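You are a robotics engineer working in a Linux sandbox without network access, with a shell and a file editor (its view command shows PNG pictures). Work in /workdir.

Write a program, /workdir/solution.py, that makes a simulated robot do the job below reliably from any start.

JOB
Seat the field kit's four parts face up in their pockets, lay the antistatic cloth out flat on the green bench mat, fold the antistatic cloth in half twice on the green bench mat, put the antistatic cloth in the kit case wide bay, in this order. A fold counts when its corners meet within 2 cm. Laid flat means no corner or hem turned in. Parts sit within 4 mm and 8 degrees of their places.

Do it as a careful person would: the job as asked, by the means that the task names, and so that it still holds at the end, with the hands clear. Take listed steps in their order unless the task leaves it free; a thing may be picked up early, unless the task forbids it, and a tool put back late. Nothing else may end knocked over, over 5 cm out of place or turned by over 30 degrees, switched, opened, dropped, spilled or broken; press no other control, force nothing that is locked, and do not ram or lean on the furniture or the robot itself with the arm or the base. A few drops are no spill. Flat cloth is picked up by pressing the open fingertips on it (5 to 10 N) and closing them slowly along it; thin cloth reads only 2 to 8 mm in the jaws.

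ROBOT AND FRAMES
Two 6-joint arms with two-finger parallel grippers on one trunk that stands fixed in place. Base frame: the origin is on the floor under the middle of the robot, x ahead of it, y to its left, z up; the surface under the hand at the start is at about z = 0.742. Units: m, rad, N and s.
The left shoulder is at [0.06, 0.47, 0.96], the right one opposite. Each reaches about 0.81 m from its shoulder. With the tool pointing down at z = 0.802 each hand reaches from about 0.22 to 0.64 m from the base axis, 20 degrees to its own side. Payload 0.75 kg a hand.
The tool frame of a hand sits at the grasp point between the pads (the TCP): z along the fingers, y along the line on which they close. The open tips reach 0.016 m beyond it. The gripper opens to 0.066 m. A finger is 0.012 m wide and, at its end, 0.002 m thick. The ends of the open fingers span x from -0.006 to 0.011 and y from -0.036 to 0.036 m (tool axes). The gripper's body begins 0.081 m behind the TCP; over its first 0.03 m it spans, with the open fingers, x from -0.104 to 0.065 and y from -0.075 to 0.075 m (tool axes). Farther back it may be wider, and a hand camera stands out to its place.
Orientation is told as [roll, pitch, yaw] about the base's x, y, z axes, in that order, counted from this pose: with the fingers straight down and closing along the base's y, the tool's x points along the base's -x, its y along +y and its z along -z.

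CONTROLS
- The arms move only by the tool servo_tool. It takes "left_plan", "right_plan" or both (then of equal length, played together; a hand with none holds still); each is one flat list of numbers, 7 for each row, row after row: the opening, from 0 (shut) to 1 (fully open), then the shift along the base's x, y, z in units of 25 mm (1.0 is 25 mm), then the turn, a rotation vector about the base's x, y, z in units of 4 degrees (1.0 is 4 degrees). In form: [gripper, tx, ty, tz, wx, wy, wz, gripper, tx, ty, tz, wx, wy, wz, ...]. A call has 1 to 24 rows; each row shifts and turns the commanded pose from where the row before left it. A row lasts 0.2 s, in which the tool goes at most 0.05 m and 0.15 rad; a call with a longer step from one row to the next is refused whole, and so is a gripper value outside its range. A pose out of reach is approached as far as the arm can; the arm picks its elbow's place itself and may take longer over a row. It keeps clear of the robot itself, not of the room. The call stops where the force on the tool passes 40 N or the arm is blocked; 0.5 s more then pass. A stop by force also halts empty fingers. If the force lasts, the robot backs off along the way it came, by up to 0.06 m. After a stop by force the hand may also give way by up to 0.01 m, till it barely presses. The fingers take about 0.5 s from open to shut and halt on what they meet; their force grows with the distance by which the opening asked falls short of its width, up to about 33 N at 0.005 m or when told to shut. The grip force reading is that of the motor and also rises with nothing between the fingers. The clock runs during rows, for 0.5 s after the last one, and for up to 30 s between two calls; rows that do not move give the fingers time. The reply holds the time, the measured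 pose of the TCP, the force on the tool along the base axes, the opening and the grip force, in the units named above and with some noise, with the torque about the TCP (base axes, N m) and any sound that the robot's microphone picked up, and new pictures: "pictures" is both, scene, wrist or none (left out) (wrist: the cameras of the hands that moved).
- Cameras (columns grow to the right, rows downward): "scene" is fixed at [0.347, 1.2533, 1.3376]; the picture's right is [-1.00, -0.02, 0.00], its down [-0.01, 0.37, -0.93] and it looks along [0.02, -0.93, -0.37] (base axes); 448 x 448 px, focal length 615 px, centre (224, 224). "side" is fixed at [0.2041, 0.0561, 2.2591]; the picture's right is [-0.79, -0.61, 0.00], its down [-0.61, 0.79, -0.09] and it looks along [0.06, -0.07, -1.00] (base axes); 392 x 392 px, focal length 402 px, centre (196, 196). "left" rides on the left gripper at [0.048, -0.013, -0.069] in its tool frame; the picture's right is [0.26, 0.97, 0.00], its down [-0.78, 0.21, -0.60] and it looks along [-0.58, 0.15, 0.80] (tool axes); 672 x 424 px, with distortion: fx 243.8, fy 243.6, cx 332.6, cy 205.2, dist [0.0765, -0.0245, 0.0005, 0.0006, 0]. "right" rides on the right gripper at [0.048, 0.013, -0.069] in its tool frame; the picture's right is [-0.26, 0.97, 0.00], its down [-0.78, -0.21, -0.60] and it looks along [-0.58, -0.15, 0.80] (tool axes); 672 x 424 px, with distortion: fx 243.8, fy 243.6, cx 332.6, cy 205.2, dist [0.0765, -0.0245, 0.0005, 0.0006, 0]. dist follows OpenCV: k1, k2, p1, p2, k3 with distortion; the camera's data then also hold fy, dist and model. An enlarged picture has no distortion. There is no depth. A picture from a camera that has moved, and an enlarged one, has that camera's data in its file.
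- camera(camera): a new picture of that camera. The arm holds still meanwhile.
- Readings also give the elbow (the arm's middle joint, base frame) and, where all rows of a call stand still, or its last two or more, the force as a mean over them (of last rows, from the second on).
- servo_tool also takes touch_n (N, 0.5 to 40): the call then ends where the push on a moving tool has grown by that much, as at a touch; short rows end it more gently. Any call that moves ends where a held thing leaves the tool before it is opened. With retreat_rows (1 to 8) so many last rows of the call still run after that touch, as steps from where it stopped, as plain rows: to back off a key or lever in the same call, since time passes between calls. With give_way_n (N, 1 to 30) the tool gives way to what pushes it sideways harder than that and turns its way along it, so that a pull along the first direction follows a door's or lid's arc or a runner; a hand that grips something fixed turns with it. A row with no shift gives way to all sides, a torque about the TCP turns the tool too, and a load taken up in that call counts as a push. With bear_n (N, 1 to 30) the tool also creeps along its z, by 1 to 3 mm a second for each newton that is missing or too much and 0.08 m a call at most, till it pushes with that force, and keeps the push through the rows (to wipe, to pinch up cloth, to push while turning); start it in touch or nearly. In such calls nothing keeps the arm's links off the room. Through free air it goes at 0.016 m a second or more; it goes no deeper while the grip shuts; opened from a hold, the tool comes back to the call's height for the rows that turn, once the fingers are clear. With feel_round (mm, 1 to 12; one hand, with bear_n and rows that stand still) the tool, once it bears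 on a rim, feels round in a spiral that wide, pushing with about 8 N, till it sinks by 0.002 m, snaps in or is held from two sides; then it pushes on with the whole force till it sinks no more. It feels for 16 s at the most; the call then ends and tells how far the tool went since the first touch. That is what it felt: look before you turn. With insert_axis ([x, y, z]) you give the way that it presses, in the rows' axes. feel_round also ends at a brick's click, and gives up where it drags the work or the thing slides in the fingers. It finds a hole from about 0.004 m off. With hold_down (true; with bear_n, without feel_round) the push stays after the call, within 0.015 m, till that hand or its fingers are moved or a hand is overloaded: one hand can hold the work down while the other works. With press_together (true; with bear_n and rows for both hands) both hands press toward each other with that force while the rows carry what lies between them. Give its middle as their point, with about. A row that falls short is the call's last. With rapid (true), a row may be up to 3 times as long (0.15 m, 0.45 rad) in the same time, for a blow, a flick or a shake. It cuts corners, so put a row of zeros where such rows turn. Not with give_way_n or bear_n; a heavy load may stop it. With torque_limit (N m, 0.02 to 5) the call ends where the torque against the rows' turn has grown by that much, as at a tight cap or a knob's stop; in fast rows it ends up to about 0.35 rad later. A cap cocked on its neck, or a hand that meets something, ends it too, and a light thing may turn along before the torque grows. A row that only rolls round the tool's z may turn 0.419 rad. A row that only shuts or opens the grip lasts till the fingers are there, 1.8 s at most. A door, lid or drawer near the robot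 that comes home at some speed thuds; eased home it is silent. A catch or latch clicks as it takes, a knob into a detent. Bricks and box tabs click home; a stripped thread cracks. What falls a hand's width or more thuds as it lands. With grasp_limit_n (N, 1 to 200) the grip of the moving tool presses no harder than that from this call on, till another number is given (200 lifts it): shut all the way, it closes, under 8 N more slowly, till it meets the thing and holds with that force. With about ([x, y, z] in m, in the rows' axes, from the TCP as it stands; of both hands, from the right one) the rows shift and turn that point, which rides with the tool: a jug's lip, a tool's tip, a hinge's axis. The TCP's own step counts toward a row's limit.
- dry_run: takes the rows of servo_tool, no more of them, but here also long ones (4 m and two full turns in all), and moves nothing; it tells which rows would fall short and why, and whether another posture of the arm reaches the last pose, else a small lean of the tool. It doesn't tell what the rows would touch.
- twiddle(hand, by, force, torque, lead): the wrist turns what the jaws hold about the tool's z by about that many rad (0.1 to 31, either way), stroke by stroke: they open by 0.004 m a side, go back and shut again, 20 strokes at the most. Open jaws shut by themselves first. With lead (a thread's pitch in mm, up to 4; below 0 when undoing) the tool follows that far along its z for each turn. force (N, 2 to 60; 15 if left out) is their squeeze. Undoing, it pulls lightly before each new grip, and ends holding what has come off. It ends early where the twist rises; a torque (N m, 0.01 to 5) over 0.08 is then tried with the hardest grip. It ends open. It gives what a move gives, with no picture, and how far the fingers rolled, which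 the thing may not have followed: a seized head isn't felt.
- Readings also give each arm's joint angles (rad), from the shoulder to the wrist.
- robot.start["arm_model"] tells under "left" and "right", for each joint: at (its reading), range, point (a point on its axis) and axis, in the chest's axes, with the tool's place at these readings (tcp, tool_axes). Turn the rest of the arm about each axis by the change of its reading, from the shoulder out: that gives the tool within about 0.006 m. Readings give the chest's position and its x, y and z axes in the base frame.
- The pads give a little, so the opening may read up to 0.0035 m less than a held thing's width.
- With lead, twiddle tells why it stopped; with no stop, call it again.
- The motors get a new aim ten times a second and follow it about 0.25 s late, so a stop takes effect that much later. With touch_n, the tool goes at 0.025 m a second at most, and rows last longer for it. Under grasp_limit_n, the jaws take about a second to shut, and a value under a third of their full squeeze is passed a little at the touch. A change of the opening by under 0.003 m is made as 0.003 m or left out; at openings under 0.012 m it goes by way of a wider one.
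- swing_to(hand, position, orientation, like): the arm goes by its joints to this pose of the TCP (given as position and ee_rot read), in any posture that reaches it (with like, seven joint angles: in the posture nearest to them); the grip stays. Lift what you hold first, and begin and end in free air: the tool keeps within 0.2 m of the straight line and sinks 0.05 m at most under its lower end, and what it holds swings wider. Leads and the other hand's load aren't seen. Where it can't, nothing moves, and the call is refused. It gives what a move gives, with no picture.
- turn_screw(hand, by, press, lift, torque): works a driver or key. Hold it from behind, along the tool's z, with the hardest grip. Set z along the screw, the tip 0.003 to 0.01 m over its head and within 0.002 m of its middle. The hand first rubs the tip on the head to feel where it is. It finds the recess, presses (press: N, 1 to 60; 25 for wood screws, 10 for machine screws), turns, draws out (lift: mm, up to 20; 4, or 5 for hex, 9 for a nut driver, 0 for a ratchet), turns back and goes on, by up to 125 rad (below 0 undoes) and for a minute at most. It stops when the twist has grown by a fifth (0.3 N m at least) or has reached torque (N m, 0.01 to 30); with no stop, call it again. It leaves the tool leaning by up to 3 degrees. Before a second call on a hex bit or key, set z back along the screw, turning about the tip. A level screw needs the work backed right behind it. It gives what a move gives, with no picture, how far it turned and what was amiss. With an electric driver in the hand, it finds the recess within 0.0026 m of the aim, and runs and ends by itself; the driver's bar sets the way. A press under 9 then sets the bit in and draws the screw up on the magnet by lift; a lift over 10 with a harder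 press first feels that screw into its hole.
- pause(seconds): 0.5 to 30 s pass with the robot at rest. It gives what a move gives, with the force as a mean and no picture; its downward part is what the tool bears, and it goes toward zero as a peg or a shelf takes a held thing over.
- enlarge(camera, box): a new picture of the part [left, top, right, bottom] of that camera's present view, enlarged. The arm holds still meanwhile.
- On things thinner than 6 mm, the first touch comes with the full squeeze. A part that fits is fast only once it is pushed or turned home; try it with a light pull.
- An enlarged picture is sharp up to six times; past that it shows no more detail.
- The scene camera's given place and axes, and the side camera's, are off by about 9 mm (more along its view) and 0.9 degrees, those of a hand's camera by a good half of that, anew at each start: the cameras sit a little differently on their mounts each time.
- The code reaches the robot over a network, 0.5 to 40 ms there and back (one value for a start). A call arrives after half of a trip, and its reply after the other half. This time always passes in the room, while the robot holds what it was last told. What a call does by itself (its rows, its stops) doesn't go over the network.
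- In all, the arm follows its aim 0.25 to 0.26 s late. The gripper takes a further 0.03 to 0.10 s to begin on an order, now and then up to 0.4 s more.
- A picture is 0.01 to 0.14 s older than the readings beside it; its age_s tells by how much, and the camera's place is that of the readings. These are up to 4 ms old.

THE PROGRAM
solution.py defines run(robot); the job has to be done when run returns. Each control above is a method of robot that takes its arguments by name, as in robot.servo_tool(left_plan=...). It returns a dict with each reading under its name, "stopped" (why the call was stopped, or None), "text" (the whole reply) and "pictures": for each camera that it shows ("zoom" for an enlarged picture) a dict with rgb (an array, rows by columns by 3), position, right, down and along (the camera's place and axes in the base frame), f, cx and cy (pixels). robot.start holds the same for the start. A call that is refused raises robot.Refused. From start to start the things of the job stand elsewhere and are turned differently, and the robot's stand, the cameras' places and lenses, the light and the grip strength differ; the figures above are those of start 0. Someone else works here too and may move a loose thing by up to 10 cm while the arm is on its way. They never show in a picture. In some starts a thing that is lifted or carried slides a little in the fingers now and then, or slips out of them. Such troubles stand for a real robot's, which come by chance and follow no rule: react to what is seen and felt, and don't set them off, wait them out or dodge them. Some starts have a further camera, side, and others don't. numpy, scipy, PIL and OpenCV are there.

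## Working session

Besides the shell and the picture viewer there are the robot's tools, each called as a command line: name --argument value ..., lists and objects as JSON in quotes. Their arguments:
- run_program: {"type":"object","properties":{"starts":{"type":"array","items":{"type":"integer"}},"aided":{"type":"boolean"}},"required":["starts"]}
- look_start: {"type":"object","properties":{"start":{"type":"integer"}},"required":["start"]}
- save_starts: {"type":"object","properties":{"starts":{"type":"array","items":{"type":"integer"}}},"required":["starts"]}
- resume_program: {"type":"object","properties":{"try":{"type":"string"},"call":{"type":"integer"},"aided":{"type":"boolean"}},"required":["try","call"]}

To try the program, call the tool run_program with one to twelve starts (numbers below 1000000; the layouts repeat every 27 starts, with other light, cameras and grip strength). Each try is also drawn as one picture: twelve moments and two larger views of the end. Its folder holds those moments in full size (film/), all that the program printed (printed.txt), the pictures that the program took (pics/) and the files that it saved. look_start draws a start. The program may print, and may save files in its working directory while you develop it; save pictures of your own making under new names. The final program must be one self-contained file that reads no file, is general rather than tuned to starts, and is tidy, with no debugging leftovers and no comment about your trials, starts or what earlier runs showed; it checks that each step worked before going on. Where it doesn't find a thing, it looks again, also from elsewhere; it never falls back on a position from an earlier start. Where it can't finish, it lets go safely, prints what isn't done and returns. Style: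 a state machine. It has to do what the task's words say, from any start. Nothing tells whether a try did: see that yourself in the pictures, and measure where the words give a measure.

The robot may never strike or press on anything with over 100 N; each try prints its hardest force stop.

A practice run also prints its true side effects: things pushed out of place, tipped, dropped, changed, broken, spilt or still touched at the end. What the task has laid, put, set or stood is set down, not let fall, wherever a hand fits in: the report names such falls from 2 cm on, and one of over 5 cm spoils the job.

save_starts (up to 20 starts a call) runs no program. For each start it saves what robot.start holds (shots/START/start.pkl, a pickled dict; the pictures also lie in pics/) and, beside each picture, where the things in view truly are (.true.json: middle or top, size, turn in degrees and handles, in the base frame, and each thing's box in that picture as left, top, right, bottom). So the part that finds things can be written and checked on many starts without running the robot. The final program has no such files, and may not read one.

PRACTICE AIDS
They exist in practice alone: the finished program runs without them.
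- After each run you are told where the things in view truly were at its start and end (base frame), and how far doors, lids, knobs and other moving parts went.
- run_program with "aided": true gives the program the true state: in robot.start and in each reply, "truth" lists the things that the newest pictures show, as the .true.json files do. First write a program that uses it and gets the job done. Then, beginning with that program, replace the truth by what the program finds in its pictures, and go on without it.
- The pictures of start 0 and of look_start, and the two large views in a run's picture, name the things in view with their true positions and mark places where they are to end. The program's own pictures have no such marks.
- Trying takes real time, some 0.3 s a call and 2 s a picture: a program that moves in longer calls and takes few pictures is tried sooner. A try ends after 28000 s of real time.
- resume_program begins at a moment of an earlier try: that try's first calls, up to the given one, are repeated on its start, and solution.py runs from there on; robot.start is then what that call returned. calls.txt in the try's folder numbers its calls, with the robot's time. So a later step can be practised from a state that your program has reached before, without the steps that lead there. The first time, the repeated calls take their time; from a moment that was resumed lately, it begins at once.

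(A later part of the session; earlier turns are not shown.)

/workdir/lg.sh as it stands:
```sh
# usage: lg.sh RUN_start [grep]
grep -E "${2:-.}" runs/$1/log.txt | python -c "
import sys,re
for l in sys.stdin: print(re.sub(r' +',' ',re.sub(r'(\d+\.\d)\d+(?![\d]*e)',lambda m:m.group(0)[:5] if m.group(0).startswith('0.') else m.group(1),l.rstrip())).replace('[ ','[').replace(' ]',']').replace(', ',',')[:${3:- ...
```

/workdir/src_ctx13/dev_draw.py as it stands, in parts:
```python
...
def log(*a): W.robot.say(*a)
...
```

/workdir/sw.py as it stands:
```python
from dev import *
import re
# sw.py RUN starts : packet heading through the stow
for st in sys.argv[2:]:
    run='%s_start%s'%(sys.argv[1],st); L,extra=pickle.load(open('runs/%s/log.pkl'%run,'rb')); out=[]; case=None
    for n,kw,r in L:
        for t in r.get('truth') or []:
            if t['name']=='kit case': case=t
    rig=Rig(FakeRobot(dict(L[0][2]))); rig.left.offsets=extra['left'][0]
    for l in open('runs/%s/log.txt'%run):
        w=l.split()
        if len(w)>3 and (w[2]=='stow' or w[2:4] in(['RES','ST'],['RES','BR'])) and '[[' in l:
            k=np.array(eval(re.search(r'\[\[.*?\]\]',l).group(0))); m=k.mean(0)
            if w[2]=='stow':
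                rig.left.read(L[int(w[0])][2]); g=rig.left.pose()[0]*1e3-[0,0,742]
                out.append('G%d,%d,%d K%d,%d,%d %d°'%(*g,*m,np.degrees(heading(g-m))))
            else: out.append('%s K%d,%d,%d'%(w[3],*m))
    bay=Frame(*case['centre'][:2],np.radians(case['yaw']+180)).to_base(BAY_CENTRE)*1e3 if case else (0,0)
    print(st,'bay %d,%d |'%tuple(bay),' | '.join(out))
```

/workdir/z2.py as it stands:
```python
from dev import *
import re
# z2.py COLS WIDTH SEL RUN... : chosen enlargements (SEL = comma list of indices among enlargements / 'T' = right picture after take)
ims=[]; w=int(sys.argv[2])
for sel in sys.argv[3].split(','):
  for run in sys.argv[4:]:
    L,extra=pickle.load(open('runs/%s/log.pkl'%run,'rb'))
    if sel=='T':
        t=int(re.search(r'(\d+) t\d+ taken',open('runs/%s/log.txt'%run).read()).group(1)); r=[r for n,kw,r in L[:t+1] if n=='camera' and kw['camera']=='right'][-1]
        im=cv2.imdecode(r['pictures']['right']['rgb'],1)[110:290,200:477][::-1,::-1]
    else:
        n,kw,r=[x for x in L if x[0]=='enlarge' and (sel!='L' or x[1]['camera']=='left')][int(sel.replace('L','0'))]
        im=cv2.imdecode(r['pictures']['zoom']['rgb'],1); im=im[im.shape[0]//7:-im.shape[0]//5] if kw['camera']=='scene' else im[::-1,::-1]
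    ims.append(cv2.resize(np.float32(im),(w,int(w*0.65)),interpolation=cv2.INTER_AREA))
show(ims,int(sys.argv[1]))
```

run_program --starts '[27,28,29,30,31,32,33,34,35,36,37,38]' --aided true

```text
start 27: the program ran to its end; ended at 909 s after 805 calls; force stops 0; side effects: none; picture: runs/076_start27/film.png
truly, at the start (base frame, m): strap tester middle [0.325, 0.189, 0.757], turned -122.0 degrees; earthing block middle [0.408, 0.454, 0.759], turned 27.0 degrees; fuse pack middle [0.279, 0.435, 0.757], turned 113.0 degrees; cord reel middle [0.311, 0.295, 0.756], turned -133.0 degrees; antistatic cloth middle [0.436, -0.445, 0.758], its own corners [[0.333, -0.471, 0.741], [0.387, -0.389, 0.741], [0.523, -0.493, 0.741], [0.456, -0.532, 0.767]], 24% lying open; green bench mat top [0.5, -0.09, 0.742], turned -90.0 degrees; kit case wide bay top [0.565, 0.272, 0.744], turned -90.0 degrees; kit case middle [0.528, 0.272, 0.753], turned -180.0 degrees; red tape gun middle [0.484, 0.595, 0.769], turned 8.0 degrees
truly, at the end (base frame, m): strap tester middle [0.417, 0.347, 0.765], turned 0.0 degrees; earthing block middle [0.418, 0.289, 0.767], turned 0.0 degrees; fuse pack middle [0.417, 0.248, 0.765], turned 180.0 degrees; cord reel middle [0.417, 0.198, 0.764], turned -88.0 degrees; antistatic cloth middle [0.586, 0.263, 0.749], its own corners [[0.533, 0.159, 0.775], [0.533, 0.19, 0.762], [0.526, 0.185, 0.757], [0.531, 0.16, 0.778]], 28% lying open; green bench mat top [0.5, -0.09, 0.742], turned -90.0 degrees; kit case wide bay top [0.565, 0.272, 0.744], turned -90.0 degrees; red tape gun middle [0.484, 0.595, 0.769], turned 8.0 degrees; kit case middle [0.529, 0.272, 0.753], turned 180.0 degrees
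truly, parts that move: shipping carton right bottom flap turns from 90 (shut) to 0 (open) degrees: -0 at the start, -0 to -0 on the way, -0 at the end; shipping carton right wall turns from 90 (shut) to 0 (open) degrees: 2 at the start, 2 to 2 on the way, 2 at the end; shipping carton back bottom flap turns from 90 (shut) to 0 (open) degrees: 0 at the start, 0 to 0 on the way, 0 at the end; shipping carton back wall turns from 90 (shut) to 0 (open) degrees: 178 at the start, 178 to 178 on the way, 178 at the end; shipping carton right top flap turns from 90 (shut) to 0 (open) degrees: -0 at the start, -0 to -0 on the way, -0 at the end; shipping carton back top flap turns from 90 (shut) to 0 (open) degrees: 0 at the start, 0 to 0 on the way, 0 at the end
stow: the packet can't be taken up
stow: the packet can't be taken up
not done: stowing it
909 P4 h2 d4 h7 h8 h8 h7 h8 h9 F1:[5, 7] E:[4, 4] F2:17/23 BR:20/25 ST:31/34 s3 s3

start 28: the program ran to its end; ended at 611 s after 585 calls; force stops 0; side effects: none; picture: runs/076_start28/film.png
truly, at the start (base frame, m): strap tester middle [0.32, 0.3, 0.757], turned -81.0 degrees; earthing block middle [0.301, 0.394, 0.759], turned -101.0 degrees; fuse pack middle [0.426, 0.458, 0.757], turned -155.0 degrees; cord reel middle [0.305, 0.181, 0.756], turned -57.0 degrees; antistatic cloth middle [0.409, -0.445, 0.758], its own corners [[0.301, -0.461, 0.741], [0.378, -0.381, 0.741], [0.504, -0.503, 0.741], [0.391, -0.55, 0.741]], 28% lying open; green bench mat top [0.501, -0.09, 0.742], turned -90.0 degrees; kit case wide bay top [0.565, 0.272, 0.744], turned -90.0 degrees; kit case middle [0.528, 0.272, 0.753], turned -180.0 degrees
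truly, at the end (base frame, m): strap tester middle [0.416, 0.346, 0.765], turned 0.0 degrees; earthing block middle [0.417, 0.288, 0.767], turned -90.0 degrees; fuse pack middle [0.416, 0.247, 0.765], turned -180.0 degrees; cord reel middle [0.418, 0.196, 0.764], turned -8.0 degrees; antistatic cloth middle [0.562, 0.275, 0.749], its own corners [[0.483, 0.186, 0.745], [0.485, 0.189, 0.747], [0.481, 0.193, 0.748], [0.489, 0.188, 0.75]], 25% lying open; green bench mat top [0.501, -0.09, 0.742], turned -90.0 degrees; kit case wide bay top [0.565, 0.272, 0.744], turned -90.0 degrees; red tape gun middle [0.484, 0.595, 0.769], turned 8.0 degrees; kit case middle [0.528, 0.272, 0.753], turned -180.0 degrees
truly, parts that move: shipping carton right wall turns from 90 (shut) to 0 (open) degrees: 2 at the start, 2 to 2 on the way, 2 at the end; shipping carton right bottom flap turns from 90 (shut) to 0 (open) degrees: -0 at the start, -0 to -0 on the way, -0 at the end; shipping carton right top flap turns from 90 (shut) to 0 (open) degrees: -0 at the start, -0 to -0 on the way, -0 at the end; shipping carton back wall turns from 90 (shut) to 0 (open) degrees: 178 at the start, 178 to 178 on the way, 178 at the end; shipping carton back bottom flap turns from 90 (shut) to 0 (open) degrees: 0 at the start, 0 to 0 on the way, 0 at the end; shipping carton back top flap turns from 90 (shut) to 0 (open) degrees: 0 at the start, 0 to 0 on the way, 0 at the end
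done
611 P4 h2 d4 h9 F1:[16, 17] E:[1, 1] F2:8/9 BR:9/11 ST:9/10

start 29: the program ran to its end; ended at 410 s after 460 calls; force stops 0; side effects: none; picture: runs/076_start29/film.png
truly, at the start (base frame, m): strap tester middle [0.313, 0.195, 0.757], turned -91.0 degrees; earthing block middle [0.319, 0.262, 0.759], turned -102.0 degrees; fuse pack middle [0.322, 0.364, 0.757], turned -17.0 degrees; cord reel middle [0.324, 0.123, 0.756], turned -177.0 degrees; antistatic cloth middle [0.458, -0.562, 0.759], its own corners [[0.342, -0.554, 0.741], [0.458, -0.497, 0.741], [0.519, -0.65, 0.741], [0.406, -0.664, 0.741]], 28% lying open; green bench mat top [0.5, -0.14, 0.742], turned -90.0 degrees; kit case wide bay top [0.565, 0.222, 0.744], turned -90.0 degrees; kit case middle [0.528, 0.222, 0.753], turned -180.0 degrees
truly, at the end (base frame, m): strap tester middle [0.415, 0.297, 0.765], turned 0.0 degrees; earthing block middle [0.331, 0.259, 0.76], turned -70.0 degrees; fuse pack middle [0.415, 0.198, 0.765], turned 0.0 degrees; cord reel middle [0.415, 0.148, 0.764], turned -134.0 degrees; antistatic cloth middle [0.458, -0.562, 0.759], its own corners [[0.342, -0.554, 0.741], [0.458, -0.497, 0.741], [0.519, -0.65, 0.741], [0.406, -0.664, 0.741]], 28% lying open; green bench mat top [0.5, -0.14, 0.742], turned -90.0 degrees; kit case wide bay top [0.563, 0.222, 0.744], turned -90.0 degrees; red tape gun middle [0.484, 0.545, 0.769], turned 8.0 degrees
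truly, parts that move: shipping carton right bottom flap turns from 90 (shut) to 0 (open) degrees: -0 at the start, -0 to -0 on the way, -0 at the end; shipping carton back bottom flap turns from 90 (shut) to 0 (open) degrees: 0 at the start, 0 to 0 on the way, 0 at the end; shipping carton right wall turns from 90 (shut) to 0 (open) degrees: 2 at the start, 2 to 2 on the way, 2 at the end; shipping carton back wall turns from 90 (shut) to 0 (open) degrees: 178 at the start, 178 to 178 on the way, 178 at the end; shipping carton right top flap turns from 90 (shut) to 0 (open) degrees: -0 at the start, -0 to -0 on the way, -0 at the end
seat_part: the earthing block slipped out of the fingers
seat_part: the case or a part isn't to be seen
seat_part: the case or a part isn't to be seen
seat_part: the case or a part isn't to be seen
seat_part: the case or a part isn't to be seen
seat_part: the case or a part isn't to be seen
seat_part: the case or a part isn't to be seen
seat_part: the case or a part isn't to be seen
seat_part: the case or a part isn't to be seen
seat_part: the case or a part isn't to be seen
seat_part: the case or a part isn't to be seen
not done: seating the parts, laying the cloth flat, folding it once, folding it again, stowing it
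410

start 30: the program ran to its end; ended at 1792 s after 1849 calls; force stops 0; side effects: none; picture: runs/076_start30/film.png
truly, at the start (base frame, m): strap tester middle [0.332, 0.181, 0.757], turned -105.0 degrees; earthing block middle [0.329, 0.248, 0.759], turned -81.0 degrees; fuse pack middle [0.368, 0.352, 0.757], turned 118.0 degrees; cord reel middle [0.264, 0.06, 0.756], turned -126.0 degrees; antistatic cloth middle [0.443, -0.589, 0.759], its own corners [[0.342, -0.541, 0.741], [0.464, -0.523, 0.741], [0.484, -0.696, 0.741], [0.372, -0.681, 0.741]], 25% lying open; green bench mat top [0.5, -0.19, 0.742], turned -90.0 degrees; kit case wide bay top [0.565, 0.172, 0.744], turned -90.0 degrees; kit case middle [0.528, 0.172, 0.753], turned -180.0 degrees
truly, at the end (base frame, m): strap tester middle [0.404, 0.259, 0.765], turned -3.0 degrees; earthing block middle [0.401, 0.201, 0.767], turned -3.0 degrees; fuse pack middle [0.4, 0.159, 0.765], turned 177.0 degrees; cord reel middle [0.398, 0.109, 0.764], turned -151.0 degrees; antistatic cloth middle [0.538, 0.187, 0.748], its own corners [[0.452, 0.114, 0.757], [0.447, 0.117, 0.755], [0.445, 0.113, 0.748], [0.447, 0.11, 0.746]], 25% lying open; green bench mat top [0.5, -0.19, 0.742], turned -90.0 degrees; kit case wide bay top [0.549, 0.177, 0.744], turned -93.0 degrees; red tape gun middle [0.484, 0.495, 0.769], turned 8.0 degrees; shipping carton right wall middle [0.425, 0.705, 0.744], turned to 2.0 degrees (shut 90.0, open 0.0); shipping carton back wall middle [0.425, 0.735, 0.751], turned to 178.0 degrees (shut 90.0, open 0.0)
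truly, parts that move: shipping carton right wall turns from 90 (shut) to 0 (open) degrees: 2 at the start, 2 to 2 on the way, 2 at the end; shipping carton back wall turns from 90 (shut) to 0 (open) degrees: 178 at the start, 178 to 178 on the way, 178 at the end; shipping carton right top flap turns from 90 (shut) to 0 (open) degrees: -0 at the start, -0 to -0 on the way, -0 at the end; shipping carton back top flap turns from 90 (shut) to 0 (open) degrees: 0 at the start, 0 to 0 on the way, 0 at the end
seat_part: the cord reel won't go into its pocket
seat_part: the cord reel won't go into its pocket
seat_part: the cord reel slipped out of the fingers
seat_part: the case isn't where it was
seat_part: the cord reel slipped out of the fingers
seat_part: the case isn't where it was
done
1792 P10 h2 d4 h8 h9 b9 h9 F1:[4, 5] E:[8, 9] F2:289/291 u3 s3 k5 h9 F1:[16, 18] E:[4, 5] F2:8/14 BR:10/15 ST:7/13

start 31: the program ran to its end; ended at 634 s after 595 calls; force stops 0; side effects: none; picture: runs/076_start31/film.png
truly, at the start (base frame, m): strap tester middle [0.316, 0.225, 0.757], turned 111.0 degrees; earthing block middle [0.443, 0.462, 0.759], turned -124.0 degrees; fuse pack middle [0.331, 0.481, 0.757], turned 179.0 degrees; cord reel middle [0.303, 0.305, 0.756], turned 123.0 degrees; antistatic cloth middle [0.511, -0.452, 0.757], its own corners [[0.38, -0.437, 0.741], [0.513, -0.388, 0.741], [0.569, -0.545, 0.741], [0.492, -0.563, 0.741]], 27% lying open; green bench mat top [0.5, -0.09, 0.742], turned -90.0 degrees; kit case wide bay top [0.565, 0.272, 0.744], turned -90.0 degrees; kit case middle [0.528, 0.272, 0.753], turned -180.0 degrees
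truly, at the end (base frame, m): strap tester middle [0.416, 0.347, 0.765], turned -180.0 degrees; earthing block middle [0.416, 0.288, 0.767], turned -90.0 degrees; fuse pack middle [0.416, 0.247, 0.765], turned -180.0 degrees; cord reel middle [0.417, 0.196, 0.764], turned 157.0 degrees; antistatic cloth middle [0.557, 0.276, 0.749], its own corners [[0.477, 0.185, 0.745], [0.478, 0.194, 0.747], [0.477, 0.203, 0.748], [0.488, 0.181, 0.751]], 25% lying open; green bench mat top [0.5, -0.09, 0.742], turned -90.0 degrees; kit case wide bay top [0.565, 0.272, 0.744], turned -90.0 degrees; red tape gun middle [0.484, 0.595, 0.769], turned 8.0 degrees
truly, parts that move: shipping carton right bottom flap turns from 90 (shut) to 0 (open) degrees: -0 at the start, -0 to -0 on the way, -0 at the end; shipping carton right wall turns from 90 (shut) to 0 (open) degrees: 2 at the start, 2 to 2 on the way, 2 at the end; shipping carton back bottom flap turns from 90 (shut) to 0 (open) degrees: 0 at the start, 0 to 0 on the way, 0 at the end; shipping carton back wall turns from 90 (shut) to 0 (open) degrees: 178 at the start, 178 to 178 on the way, 178 at the end; shipping carton right top flap turns from 90 (shut) to 0 (open) degrees: -0 at the start, -0 to -0 on the way, -0 at the end; shipping carton back top flap turns from 90 (shut) to 0 (open) degrees: 0 at the start, 0 to 0 on the way, 0 at the end
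seat_part: the fuse pack isn't where it was
done
634 P5 h2 d4 h9 F1:[22, 37] E:[2, 7] F2:21/21 BR:22/22 ST:25/25

start 32: the program ran to its end; ended at 1039 s after 962 calls; force stops 2, the hardest at 41 N; side effects: none; picture: runs/076_start32/film.png
truly, at the start (base frame, m): strap tester middle [0.343, 0.145, 0.758], turned -180.0 degrees; earthing block middle [0.331, 0.42, 0.759], turned -29.0 degrees; fuse pack middle [0.429, 0.436, 0.757], turned -100.0 degrees; cord reel middle [0.311, 0.27, 0.756], turned 82.0 degrees; antistatic cloth middle [0.457, -0.467, 0.759], its own corners [[0.35, -0.495, 0.741], [0.424, -0.415, 0.741], [0.532, -0.535, 0.741], [0.507, -0.593, 0.741]], 26% lying open; green bench mat top [0.5, -0.09, 0.742], turned -90.0 degrees; kit case wide bay top [0.565, 0.272, 0.744], turned -90.0 degrees; kit case middle [0.528, 0.272, 0.753], turned -180.0 degrees
truly, at the end (base frame, m): strap tester middle [0.416, 0.347, 0.765], turned -180.0 degrees; earthing block middle [0.417, 0.288, 0.767], turned 0.0 degrees; fuse pack middle [0.417, 0.247, 0.765], turned -180.0 degrees; cord reel middle [0.417, 0.197, 0.764], turned 130.0 degrees; antistatic cloth middle [0.573, 0.261, 0.749], its own corners [[0.511, 0.163, 0.763], [0.516, 0.18, 0.762], [0.507, 0.173, 0.757], [0.51, 0.163, 0.766]], 26% lying open; green bench mat top [0.5, -0.09, 0.742], turned -90.0 degrees; kit case wide bay top [0.565, 0.272, 0.744], turned -90.0 degrees; red tape gun middle [0.484, 0.595, 0.769], turned 8.0 degrees
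truly, parts that move: shipping carton right wall turns from 90 (shut) to 0 (open) degrees: 2 at the start, 2 to 2 on the way, 2 at the end; shipping carton right bottom flap turns from 90 (shut) to 0 (open) degrees: -0 at the start, -0 to -0 on the way, -0 at the end; shipping carton right top flap turns from 90 (shut) to 0 (open) degrees: -0 at the start, -0 to -0 on the way, -0 at the end; shipping carton back wall turns from 90 (shut) to 0 (open) degrees: 178 at the start, 178 to 178 on the way, 178 at the end; shipping carton back bottom flap turns from 90 (shut) to 0 (open) degrees: 0 at the start, 0 to 0 on the way, 0 at the end; shipping carton back top flap turns from 90 (shut) to 0 (open) degrees: 0 at the start, 0 to 0 on the way, 0 at the end
spread: the cloth slipped out of a hand
done
1039 P4 h2 d4 k5 h1 d1 d1 d5 s3 h9 b9 F1:[9, 19] E:[4, 6] F2:12/17 BR:17/21 ST:18/18

start 33: the program ran to its end; ended at 316 s after 364 calls; force stops 0; side effects: none; picture: runs/076_start33/film.png
truly, at the start (base frame, m): strap tester middle [0.332, 0.243, 0.757], turned -79.0 degrees; earthing block middle [0.342, 0.456, 0.759], turned -86.0 degrees; fuse pack middle [0.33, 0.336, 0.757], turned 78.0 degrees; cord reel middle [0.292, 0.161, 0.756], turned -112.0 degrees; antistatic cloth middle [0.527, -0.446, 0.757], its own corners [[0.412, -0.397, 0.741], [0.543, -0.384, 0.741], [0.57, -0.532, 0.741], [0.463, -0.55, 0.743]], 29% lying open; green bench mat top [0.5, -0.09, 0.742], turned -90.0 degrees; kit case wide bay top [0.565, 0.272, 0.744], turned -90.0 degrees; kit case middle [0.528, 0.272, 0.753], turned -180.0 degrees
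truly, at the end (base frame, m): strap tester middle [0.332, 0.243, 0.757], turned -79.0 degrees; earthing block middle [0.342, 0.456, 0.759], turned -86.0 degrees; fuse pack middle [0.33, 0.336, 0.757], turned 78.0 degrees; cord reel middle [0.292, 0.161, 0.756], turned -112.0 degrees; antistatic cloth middle [0.527, -0.446, 0.757], its own corners [[0.412, -0.397, 0.741], [0.543, -0.384, 0.741], [0.57, -0.532, 0.741], [0.463, -0.55, 0.743]], 29% lying open; green bench mat top [0.5, -0.09, 0.742], turned -90.0 degrees; kit case wide bay top [0.565, 0.272, 0.744], turned -90.0 degrees; red tape gun middle [0.484, 0.595, 0.769], turned 8.0 degrees
seat_part: the case or a part isn't to be seen
seat_part: the case or a part isn't to be seen
seat_part: the case or a part isn't to be seen
seat_part: the case or a part isn't to be seen
seat_part: the case or a part isn't to be seen
seat_part: the case or a part isn't to be seen
seat_part: the case or a part isn't to be seen
seat_part: the case or a part isn't to be seen
seat_part: the case or a part isn't to be seen
seat_part: the case or a part isn't to be seen
seat_part: the case or a part isn't to be seen
seat_part: the case or a part isn't to be seen
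seat_part: the case or a part isn't to be seen
seat_part: the case or a part isn't to be seen
not done: seating the parts, laying the cloth flat, folding it once, folding it again, stowing it
316

start 34: the program ran to its end; ended at 1344 s after 1118 calls; force stops 1, the hardest at 42 N; side effects: none; picture: runs/076_start34/film.png
truly, at the start (base frame, m): strap tester middle [0.316, 0.26, 0.757], turned -85.0 degrees; earthing block middle [0.376, 0.431, 0.759], turned 3.0 degrees; fuse pack middle [0.318, 0.404, 0.757], turned 97.0 degrees; cord reel middle [0.317, 0.186, 0.756], turned -98.0 degrees; antistatic cloth middle [0.535, -0.512, 0.76], its own corners [[0.428, -0.522, 0.741], [0.539, -0.45, 0.741], [0.601, -0.59, 0.741], [0.514, -0.586, 0.748]], 27% lying open; green bench mat top [0.5, -0.09, 0.742], turned -90.0 degrees; kit case wide bay top [0.565, 0.272, 0.744], turned -90.0 degrees; kit case middle [0.528, 0.272, 0.753], turned -180.0 degrees
truly, at the end (base frame, m): strap tester middle [0.416, 0.348, 0.765], turned 0.0 degrees; earthing block middle [0.417, 0.29, 0.767], turned 1.0 degrees; fuse pack middle [0.416, 0.248, 0.765], turned 180.0 degrees; cord reel middle [0.416, 0.198, 0.764], turned -50.0 degrees; antistatic cloth middle [0.563, -0.052, 0.749], its own corners [[0.522, -0.163, 0.748], [0.534, -0.158, 0.747], [0.548, -0.157, 0.746], [0.545, -0.154, 0.758]], 24% lying open; green bench mat top [0.5, -0.09, 0.742], turned -90.0 degrees; kit case wide bay top [0.565, 0.273, 0.744], turned -90.0 degrees; red tape gun middle [0.484, 0.595, 0.769], turned 8.0 degrees
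truly, parts that move: shipping carton right bottom flap turns from 90 (shut) to 0 (open) degrees: -0 at the start, -0 to -0 on the way, -0 at the end; shipping carton right wall turns from 90 (shut) to 0 (open) degrees: 2 at the start, 2 to 2 on the way, 2 at the end; shipping carton back bottom flap turns from 90 (shut) to 0 (open) degrees: 0 at the start, 0 to 0 on the way, 0 at the end; shipping carton back wall turns from 90 (shut) to 0 (open) degrees: 178 at the start, 178 to 178 on the way, 178 at the end; shipping carton right top flap turns from 90 (shut) to 0 (open) degrees: -0 at the start, -0 to -0 on the way, -0 at the end; shipping carton back top flap turns from 90 (shut) to 0 (open) degrees: 0 at the start, 0 to 0 on the way, 0 at the end
seat_part: the cord reel slipped out of the fingers
spread: the cloth slipped out of a hand
spread: row 1 steps farther than a row can; nothing moved
stow: the packet can't be taken up
stow: the packet can't be taken up
stow: the packet can't be taken up
not done: stowing it
1344 P5 h2 d3 k6 h1 d4 h5 h6 h8 h6 h9 b9 h9 b9 h9 F1:[18, 31] E:[4, 8] F2:25/25 BR:27/27 s2 s2 s2

start 35: the program ran to its end; ended at 312 s after 364 calls; force stops 0; side effects: none; picture: runs/076_start35/film.png
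truly, at the start (base frame, m): strap tester middle [0.319, 0.242, 0.757], turned -68.0 degrees; earthing block middle [0.305, 0.331, 0.759], turned 131.0 degrees; fuse pack middle [0.354, 0.471, 0.757], turned 96.0 degrees; cord reel middle [0.298, 0.161, 0.756], turned 58.0 degrees; antistatic cloth middle [0.493, -0.432, 0.758], its own corners [[0.383, -0.421, 0.741], [0.474, -0.37, 0.743], [0.561, -0.511, 0.741], [0.468, -0.517, 0.763]], 25% lying open; green bench mat top [0.501, -0.09, 0.742], turned -90.0 degrees; kit case wide bay top [0.565, 0.272, 0.744], turned -90.0 degrees; kit case middle [0.528, 0.272, 0.753], turned -180.0 degrees
truly, at the end (base frame, m): strap tester middle [0.319, 0.242, 0.757], turned -68.0 degrees; earthing block middle [0.305, 0.331, 0.759], turned 131.0 degrees; fuse pack middle [0.354, 0.471, 0.757], turned 96.0 degrees; cord reel middle [0.298, 0.161, 0.756], turned 58.0 degrees; antistatic cloth middle [0.493, -0.432, 0.758], its own corners [[0.383, -0.421, 0.741], [0.474, -0.37, 0.743], [0.561, -0.511, 0.741], [0.468, -0.517, 0.763]], 25% lying open; green bench mat top [0.501, -0.09, 0.742], turned -90.0 degrees; kit case wide bay top [0.565, 0.272, 0.744], turned -90.0 degrees; red tape gun middle [0.484, 0.595, 0.769], turned 8.0 degrees
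seat_part: the case or a part isn't to be seen
seat_part: the case or a part isn't to be seen
seat_part: the case or a part isn't to be seen
seat_part: the case or a part isn't to be seen
seat_part: the case or a part isn't to be seen
seat_part: the case or a part isn't to be seen
seat_part: the case or a part isn't to be seen
seat_part: the case or a part isn't to be seen
seat_part: the case or a part isn't to be seen
seat_part: the case or a part isn't to be seen
seat_part: the case or a part isn't to be seen
seat_part: the case or a part isn't to be seen
seat_part: the case or a part isn't to be seen
seat_part: the case or a part isn't to be seen
not done: seating the parts, laying the cloth flat, folding it once, folding it again, stowing it
312

start 36: the program ran to its end; ended at 906 s after 874 calls; force stops 0; side effects: none; picture: runs/076_start36/film.png
truly, at the start (base frame, m): strap tester middle [0.321, 0.417, 0.757], turned 47.0 degrees; earthing block middle [0.328, 0.279, 0.759], turned -89.0 degrees; fuse pack middle [0.3, 0.185, 0.757], turned 32.0 degrees; cord reel middle [0.316, 0.122, 0.756], turned -90.0 degrees; antistatic cloth middle [0.504, -0.512, 0.76], its own corners [[0.387, -0.538, 0.741], [0.475, -0.454, 0.741], [0.59, -0.57, 0.741], [0.527, -0.661, 0.741]], 30% lying open; green bench mat top [0.5, -0.14, 0.742], turned -90.0 degrees; kit case wide bay top [0.565, 0.222, 0.744], turned -90.0 degrees; kit case middle [0.528, 0.222, 0.753], turned -180.0 degrees
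truly, at the end (base frame, m): strap tester middle [0.413, 0.298, 0.765], turned 0.0 degrees; earthing block middle [0.413, 0.24, 0.767], turned -91.0 degrees; fuse pack middle [0.412, 0.198, 0.765], turned 0.0 degrees; cord reel middle [0.413, 0.148, 0.764], turned -45.0 degrees; antistatic cloth middle [0.558, 0.226, 0.749], its own corners [[0.479, 0.133, 0.745], [0.475, 0.145, 0.753], [0.48, 0.144, 0.753], [0.496, 0.153, 0.761]], 26% lying open; green bench mat top [0.5, -0.14, 0.742], turned -90.0 degrees; kit case wide bay top [0.561, 0.222, 0.744], turned -90.0 degrees; red tape gun middle [0.484, 0.545, 0.769], turned 8.0 degrees; shipping carton back bottom flap middle [0.337, 0.785, 0.751], turned to 0.0 degrees (shut 90.0, open 0.0); shipping carton right wall middle [0.425, 0.755, 0.744], turned to 2.0 degrees (shut 90.0, open 0.0)
truly, parts that move: shipping carton back bottom flap turns from 90 (shut) to 0 (open) degrees: 0 at the start, 0 to 0 on the way, 0 at the end; shipping carton right wall turns from 90 (shut) to 0 (open) degrees: 2 at the start, 2 to 2 on the way, 2 at the end; shipping carton right bottom flap turns from 90 (shut) to 0 (open) degrees: -0 at the start, -0 to -0 on the way, -0 at the end; shipping carton back wall turns from 90 (shut) to 0 (open) degrees: 178 at the start, 178 to 178 on the way, 178 at the end; shipping carton right top flap turns from 90 (shut) to 0 (open) degrees: -0 at the start, -0 to -0 on the way, -0 at the end; shipping carton back top flap turns from 90 (shut) to 0 (open) degrees: 0 at the start, 0 to 0 on the way, 0 at the end
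seat_part: the earthing block slipped out of the fingers
done
906 P5 h2 d3 h9 h8 b9 h9 F1:[33, 47] E:[1, 4] F2:22/24 BR:22/25 ST:26/31

start 37: the program ran to its end; ended at 792 s after 732 calls; force stops 0; side effects: none; picture: runs/076_start37/film.png
truly, at the start (base frame, m): strap tester middle [0.31, 0.348, 0.757], turned 80.0 degrees; earthing block middle [0.333, 0.474, 0.759], turned 82.0 degrees; fuse pack middle [0.463, 0.44, 0.757], turned 137.0 degrees; cord reel middle [0.316, 0.174, 0.756], turned 153.0 degrees; antistatic cloth middle [0.469, -0.418, 0.756], its own corners [[0.344, -0.394, 0.741], [0.481, -0.368, 0.741], [0.533, -0.514, 0.741], [0.419, -0.506, 0.741]], 29% lying open; green bench mat top [0.501, -0.09, 0.742], turned -90.0 degrees; kit case wide bay top [0.565, 0.272, 0.744], turned -90.0 degrees; kit case middle [0.528, 0.272, 0.753], turned -180.0 degrees
truly, at the end (base frame, m): strap tester middle [0.414, 0.349, 0.765], turned 179.0 degrees; earthing block middle [0.414, 0.291, 0.767], turned 89.0 degrees; fuse pack middle [0.414, 0.249, 0.765], turned 179.0 degrees; cord reel middle [0.413, 0.2, 0.764], turned -167.0 degrees; antistatic cloth middle [0.568, 0.268, 0.748], its own corners [[0.499, 0.164, 0.757], [0.506, 0.192, 0.759], [0.493, 0.192, 0.75], [0.5, 0.165, 0.758]], 28% lying open; green bench mat top [0.501, -0.09, 0.742], turned -90.0 degrees; kit case wide bay top [0.562, 0.272, 0.744], turned -91.0 degrees; red tape gun middle [0.484, 0.595, 0.769], turned 8.0 degrees; kit case middle [0.526, 0.273, 0.753], turned 179.0 degrees
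truly, parts that move: shipping carton right wall turns from 90 (shut) to 0 (open) degrees: 2 at the start, 2 to 2 on the way, 2 at the end; shipping carton right top flap turns from 90 (shut) to 0 (open) degrees: -0 at the start, -0 to -0 on the way, -0 at the end; shipping carton right bottom flap turns from 90 (shut) to 0 (open) degrees: -0 at the start, -0 to -0 on the way, -0 at the end; shipping carton back wall turns from 90 (shut) to 0 (open) degrees: 178 at the start, 178 to 178 on the way, 178 at the end; shipping carton back top flap turns from 90 (shut) to 0 (open) degrees: 0 at the start, 0 to 0 on the way, 0 at the end; shipping carton back bottom flap turns from 90 (shut) to 0 (open) degrees: 0 at the start, 0 to 0 on the way, 0 at the end
seat_part: the fuse pack isn't where it was
done
792 P5 h2 d4 h8 b9 F1:[3, 5] E:[1, 4] F2:11/18 BR:15/20 ST:29/29

start 38: the program ran to its end; ended at 674 s after 628 calls; force stops 0; side effects: none; picture: runs/076_start38/film.png
truly, at the start (base frame, m): strap tester middle [0.33, 0.26, 0.757], turned -84.0 degrees; earthing block middle [0.341, 0.45, 0.759], turned -131.0 degrees; fuse pack middle [0.316, 0.361, 0.757], turned -65.0 degrees; cord reel middle [0.305, 0.181, 0.756], turned 57.0 degrees; antistatic cloth middle [0.458, -0.533, 0.76], its own corners [[0.358, -0.523, 0.741], [0.457, -0.471, 0.741], [0.497, -0.631, 0.741], [0.423, -0.649, 0.764]], 28% lying open; green bench mat top [0.5, -0.09, 0.742], turned -90.0 degrees; kit case wide bay top [0.565, 0.272, 0.744], turned -90.0 degrees; kit case middle [0.528, 0.272, 0.753], turned -180.0 degrees
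truly, at the end (base frame, m): strap tester middle [0.416, 0.347, 0.765], turned 0.0 degrees; earthing block middle [0.416, 0.289, 0.767], turned -90.0 degrees; fuse pack middle [0.417, 0.247, 0.765], turned 0.0 degrees; cord reel middle [0.416, 0.197, 0.764], turned 96.0 degrees; antistatic cloth middle [0.562, 0.273, 0.748], its own corners [[0.483, 0.179, 0.746], [0.488, 0.173, 0.745], [0.486, 0.199, 0.754], [0.481, 0.198, 0.749]], 27% lying open; green bench mat top [0.5, -0.09, 0.742], turned -90.0 degrees; kit case wide bay top [0.565, 0.272, 0.744], turned -90.0 degrees; red tape gun middle [0.484, 0.595, 0.769], turned 8.0 degrees
truly, parts that move: shipping carton right bottom flap turns from 90 (shut) to 0 (open) degrees: -0 at the start, -0 to -0 on the way, -0 at the end; shipping carton right wall turns from 90 (shut) to 0 (open) degrees: 2 at the start, 2 to 2 on the way, 2 at the end; shipping carton back bottom flap turns from 90 (shut) to 0 (open) degrees: 0 at the start, 0 to 0 on the way, 0 at the end; shipping carton back wall turns from 90 (shut) to 0 (open) degrees: 178 at the start, 178 to 178 on the way, 178 at the end; shipping carton right top flap turns from 90 (shut) to 0 (open) degrees: -0 at the start, -0 to -0 on the way, -0 at the end; shipping carton back top flap turns from 90 (shut) to 0 (open) degrees: 0 at the start, 0 to 0 on the way, 0 at the end
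done
674 P4 h2 d3 k6 h9 b9 F1:[13, 23] E:[2, 18] F2:19/19 BR:17/17 ST:26/28
```

```bash
cd /workdir; python sw.py 076 27 28 30 31 32 36 37 38; cat > sx.py <<'E'
import sys,re,numpy as np
# sx.py RUN starts: corners (LT, RT, RB relative to LB) from fold 2 on
def Ks(l):
    m=re.search(r'\[\[.*?\]\]',l); return np.array(eval(m.group(0))) if m else None
for st in sys.argv[2:]:
    out=[]
    for l in open('runs/%s_start%s/log.txt'%(sys.argv[1],st)):
        w=l.split()
        if len(w)<3: continue
        if w[2]=='SEEN': flat=Ks(l)
        if w[2]=='held':
            near=np.argsort(flat[:,0]); order=[max(near[2:],key=lambda i:flat[i,1]),max(near[:2],key=lambda i:flat[i,1]),min(near[:2],key=lambda i:flat[i,1]),min(near[2:],key=lambda i:flat[i,1])]; out=[]
        if w[2] in('stow','round') or w[2:4] in(['RES','F2'],['RES','BR'],['RES','ST']):
            k=Ks(l)[order]; out.append((w[3] if w[2]=='RES' else '')+' '.join('%d,%d'%tuple((q-k[0])[:2]) for q in k[1:]))
        if w[2]=='P' and out: out.append('P%s g%s'%(w[3][0],w[8]))
    print(st,' | '.join(out))
E
python sx.py 076 27 28 30 31 32 34 36 37 38; python z2.py 4 330 -1 076_start{27,28,30,31,32,36,37,38}
```

```text
27 bay 566,272 | BR K517,-162,7 | G589,70,71 K536,-114,8 74° | G523,237,111 K540,64,7 95° | G535,287,101 K552,122,18 95° | G591,328,62 K531,163,32 70° | G617,342,23 K530,173,27 62° | ST K530,173,26
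28 bay 565,272 | BR K518,-159,3 | G594,74,69 K528,-99,3 69° | G520,232,112 K488,81,3 77° | G534,285,101 K492,159,34 71° | G590,326,58 K484,180,5 54° | G611,340,22 K484,188,5 50° | ST K484,189,5
30 bay 548,177 | BR K378,-168,7 | G538,-8,68 K405,-130,7 42° | G525,118,111 K432,-4,4 52° | G537,170,103 K446,35,20 55° | G596,202,64 K443,97,11 34° | G621,219,24 K447,113,9 31° | ST K447,113,9
31 bay 565,272 | BR K501,-147,4 | G593,73,68 K512,-88,4 63° | G527,226,112 K488,84,3 74° | G537,277,100 K495,143,34 72° | G597,319,61 K480,183,6 49° | G621,333,21 K480,190,6 45° | ST K480,190,5
32 bay 565,272 | BR K525,-158,9 | G589,68,72 K540,-108,10 74° | G530,224,109 K533,59,10 91° | G543,272,103 K530,105,8 85° | G602,314,63 K514,167,28 59° | G625,329,24 K511,169,21 54° | ST K511,169,20
36 bay 562,223 | BR K483,-147,6 | G577,46,68 K502,-97,8 62° | G520,164,108 K487,32,7 75° | G530,215,102 K497,88,37 75° | G587,253,62 K479,129,11 48° | G615,268,22 K482,143,10 43° | ST K482,143,11
37 bay 562,272 | BR K503,-161,5 | G588,66,73 K525,-114,6 70° | G516,239,108 K521,65,6 91° | G530,289,104 K512,141,35 82° | G584,328,61 K496,171,20 60° | G611,345,23 K499,178,14 56° | ST K499,178,14
38 bay 565,272 | BR K502,-149,4 | G590,67,62 K519,-103,4 67° | G536,228,113 K497,81,3 74° | G544,278,102 K502,138,28 73° | G603,319,63 K482,175,9 49° | G628,332,22 K484,187,6 45° | ST K484,187,6
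27 F20,1 6,-7 7,-15 | Pr g0.0033 | -1,0 5,11 12,15 | BR-1,0 5,11 12,15 | Pl g0.0026 | -1,1 4,15 12,21 | -2,0 -23,30 -19,37 | -1,1 -25,23 -22,31 | -3,2 -11,31 -4,37 | -2,1 -7,27 0,32 | ST-2,1 -7,26 0,31
28 F20,-4 4,3 6,1 | Pr g0.0031 | 2,4 -5,7 -2,10 | BR2,4 -5,7 -1,9 | Pl g0.0031 | 2,5 -5,7 0,10 | 1,5 -7,5 -2,6 | 0,2 -6,1 -1,0 | 1,3 -3,5 4,1 | 2,3 -2,7 6,1 | ST2,3 -2,7 6,2
30 F23,0 5,-1 4,-7 | Pr g0.0032 | 1,3 2,7 8,5 | BR0,3 2,7 8,6 | Pl g0.0032 | 0,3 1,8 7,6 | -2,2 -3,5 2,4 | -2,3 -3,5 2,2 | -2,3 -1,7 4,3 | -2,3 0,7 5,4 | ST-2,3 0,7 5,4
31 F23,-2 12,-1 -7,-10 | Pr g0.0036 | 1,4 -3,13 13,-1 | BR1,4 -3,13 13,-2 | Pl g0.0036 | 0,5 -4,15 13,0 | -3,7 -9,14 11,3 | -5,8 -12,14 7,3 | 0,10 -2,18 11,-2 | 0,9 -1,18 10,-4 | ST1,9 0,18 11,-4
32 F2-1,-3 3,-3 4,-11 | Pr g0.0034 | 2,1 0,10 7,16 | BR2,1 0,10 7,16 | Pl g0.0028 | 2,2 -1,13 5,20 | 0,2 -10,12 -7,23 | 1,2 -9,12 -7,18 | 0,2 -6,6 2,14 | 0,1 -4,10 5,16 | ST-1,0 -4,10 5,17
34 F2-3,-12 -13,-21 -6,-21 | Pr g0.0039 | 12,7 25,7 22,12 | BR12,5 26,6 23,9
36 F25,1 -8,-5 -1,-20 | Pr g0.0037 | -2,6 7,-4 20,7 | BR-2,6 7,-4 20,7 | Pl g0.0036 | -4,8 4,6 17,20 | -7,7 -1,9 7,25 | -11,10 -5,12 0,32 | -4,12 2,11 16,22 | -4,12 2,11 17,20 | ST-4,12 1,11 17,20
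37 F22,-2 10,3 8,-8 | Pr g0.0032 | 1,4 -7,12 4,14 | BR1,4 -7,11 6,14 | Pl g0.0032 | 1,4 -9,20 5,23 | 0,4 -22,23 -10,31 | 0,4 -20,31 -8,42 | 1,1 -7,14 6,16 | 1,1 -6,28 7,28 | ST1,1 -6,28 7,28
38 F2-12,15 -9,14 -10,10 | Pr g0.0032 | -9,-14 -11,-6 -7,-4 | BR-9,-14 -11,-5 -7,-2 | Pl g0.0032 | -11,-16 -16,-3 -12,2 | -8,-17 -17,-4 -14,0 | -5,-17 -18,-6 -15,2 | -7,5 -9,22 -4,24 | -5,6 -7,25 -1,26 | ST-5,6 -7,25 -2,26
```

View /workdir/v/a.png

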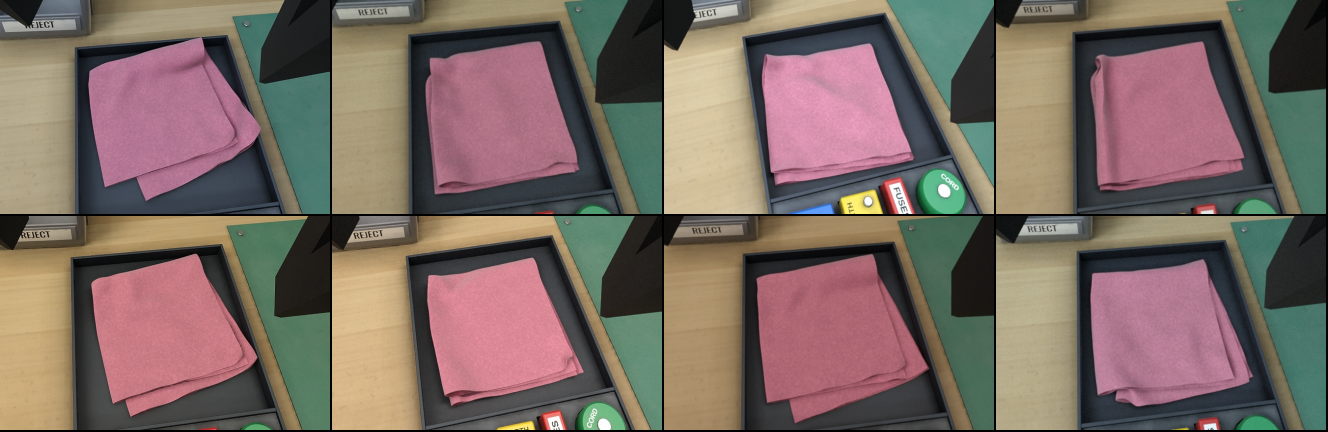

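```bash
cd /workdir; grep -n "biteM\|highM\|inM" src_ctx*/*.py *m.py | cut -c1-230 | grep -v "class X" | head; cat rs.sh; cat mkres.py; ls -t *m.py | head -8
```

```text
src_ctx8/70_fold.py:104:    for arm, point, bite, layers, shove in ((left, far_left - 0.02 * along, X.biteM, 1, 0), (right, near_left + X.inset2 * along, X.bite2, X.layers, X.shove)):
src_ctx9/70_fold.py:186:    held = take_up(rig, mat, {left: [Pinch(edge, inward, X.biteM + more, 0.008) for more in (0, 0.006, 0.012)]}, X.lift3)
src_ctx9/70_fold.py:208:    pair.carry([station(0.05, 0.1, (0.2, -0.45), 0.35, 1.3), station(X.backM, X.highM, (0.2, -0.55), 0.45, 1.5)], 0.08)
sh lg.sh $1 "${2:-rub|even|slid|corner|behind| end |peek| P |TROUBLE|rror}" 200 | sed 's/\[0\.[0-9]* -*0\.[0-9]*\] \[0\.9[0-9]* -*0\.[0-9]*\]//'
from dev import *
import base64,zlib
D=[]
for name in sys.argv[1:]:
    L,rig,V,extra=load(name)
    st={k:v for k,v in L[0][2].items() if k not in('text','truth')}; st['pictures']={c:{k:(v.tolist() if hasattr(v,'tolist') else v) for k,v in p.items() if k!='rgb'} for c,p in st['pictures'].items()}
    keys=np.array([[r['time'],*r['left_position'],*r['right_position']] for n,kw,r in L if 'left_position' in r],np.float32)
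    D.append((name,keys,st,extra['mat'],{a.name:(a.offsets,a.mount,a.gains,np.packbits(a.fingers).tobytes(),a.fingers.shape) for a in rig.arms},{k:v for k,v in extra.items() if k not in('left','right','mat')}))
    print(name,[(i,n[0]) for i,(n,kw,r) in enumerate(L)][-6:])
open('res.py','w').write('''
def resumed(robot):
    import base64,zlib
    D=pickle.loads(zlib.decompress(base64.b64decode(%r)))
    r=robot.pause(seconds=0.5); key=np.array([r['time'],*r['left_position'],*r['right_position']])
    W.name,_,robot.start,m,A,W.more=min(D,key=lambda d:(abs(d[1]-key)@[0.001,1,1,1,1,1,1]).min()); rig=Rig(robot); log('resumed',W.name)
    for a in rig.arms:
        a.offsets,a.mount,a.gains,f,sh=A[a.name]; a.fingers=np.unpackbits(np.frombuffer(f,np.uint8))[:sh[0]*sh[1]].reshape(sh)>0
        a.read(r); a.opening=FULL_OPENING if a.gap>0.06 else (0 if a.gap<0.01 else a.gap)
    return rig,Mat(*m)
'''%base64.b64encode(zlib.compress(pickle.dumps(D))))
j1m.py
q1m.py
o3m.py
o2m.py
o1m.py
n1m.py
l1m.py
m1m.py
```

```bash
cd /workdir && python fo.py 076 31 34 36 38 27 | cut -c1-170 | grep -v "BR\|ST\|rub"; grep -h "AFTER" runs/076_start{27,28,30,31,32,34,36,37,38}/log.txt | cut -d' ' -f4- | sed 's/\(\.[0-9]\)[0-9]*/\1/g' | tr -s ' ' | tr '\n' ' '; python z2.py 4 330 L 076_start{27,28,31,32,34,36,37,38}
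```

```text
== 31
flat z [3 1 3 1] held [-0.005,-0.0128][0.003,0.0122]
  see l[1,18] r[20,0] true L[-8,21] z1,2 R[30,-22] z1,-1
  see l[6,0] r[6,4] true L[-2,1] z1,2 R[7,-2] z1,3
  over -0.00
== 34
flat z [ 1  1 14  5] held [-0.001,-0.0191][0.0012,0.0185]
  see l[9,11] r[25,0] true L[2,18] z7,5 R[29,-12] z1,8
  see l[1,0] r[3,7] true L[-1,2] z4,6 R[0,9] z1,12
  see l[10,0] r[9,6] true L[10,5] z5,3 R[7,6] z1,12
  see l[0,0] r[0,0] true L[-5,6] z5,3 R[-2,3] z2,13
  over -0.01
== 36
flat z [ 6 11  1  1] held [-0.0057,-0.02][-0.0041,0.0214]
  see l[31,6] r[41,0] true L[31,11] z1,11 R[47,-5] z1,1
  see l[8,0] r[8,8] true L[10,-5] z1,15 R[6,10] z1,3
  see l[0,0] r[0,3] true L[0,1] z1,17 R[-3,3] z1,2
  over 0.008
== 38
flat z [19  1 10  4] held [-0.0052,-0.0164][0.0015,0.0171]
  see l[10,0] r[2,10] true L[-2,-23] z1,1 R[-4,12] z1,10
  see l[11,0] r[10,8] true L[-3,-21] z1,1 R[6,8] z1,9
  see l[6,0] r[2,0] true L[-12,-13] z1,3 R[-2,1] z1,11
  over 0.006
  taken [0, 5, 4] z 31  open [-14,14,1] [-10,14,8] [-11,8,17]  F2 [-12,15,1] [-9,14,5] [-10,10,12]
== 27
flat z [ 6  1 14  1] held [-0.0021,-0.0148][-0.0014,0.0158]
  see l[0,10] r[0,0] true L[-3,6] z1,2 R[-1,-5] z1,2
  see l[12,5] r[10,0] true L[11,5] z1,3 R[9,-3] z1,4
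  see l[6,0] r[6,4] true L[3,-3] z1,2 R[2,4] z1,4
  over 0.000
  taken [-8, 1, 13] z 22  open [1,1,4] [6,-8,9] [13,-24,15]  F2 [0,1,5] [6,-7,7] [7,-15,17]
[-1. -2. 6. 12.5] [-2. -2.5 2. 5.5] [ 3. -21.5 22. -21.5] [-2. -2. 6. 11.] [-10. 0. -10. 17.] [-1. -2. 2.5 7.5] [-0.5 -9. 0. 2. ] [-3.5 -2.5 -3.5 6. ] [-4. 1. -0.5 11.5] [-2.5 -0.5 6. 10. ] 
```

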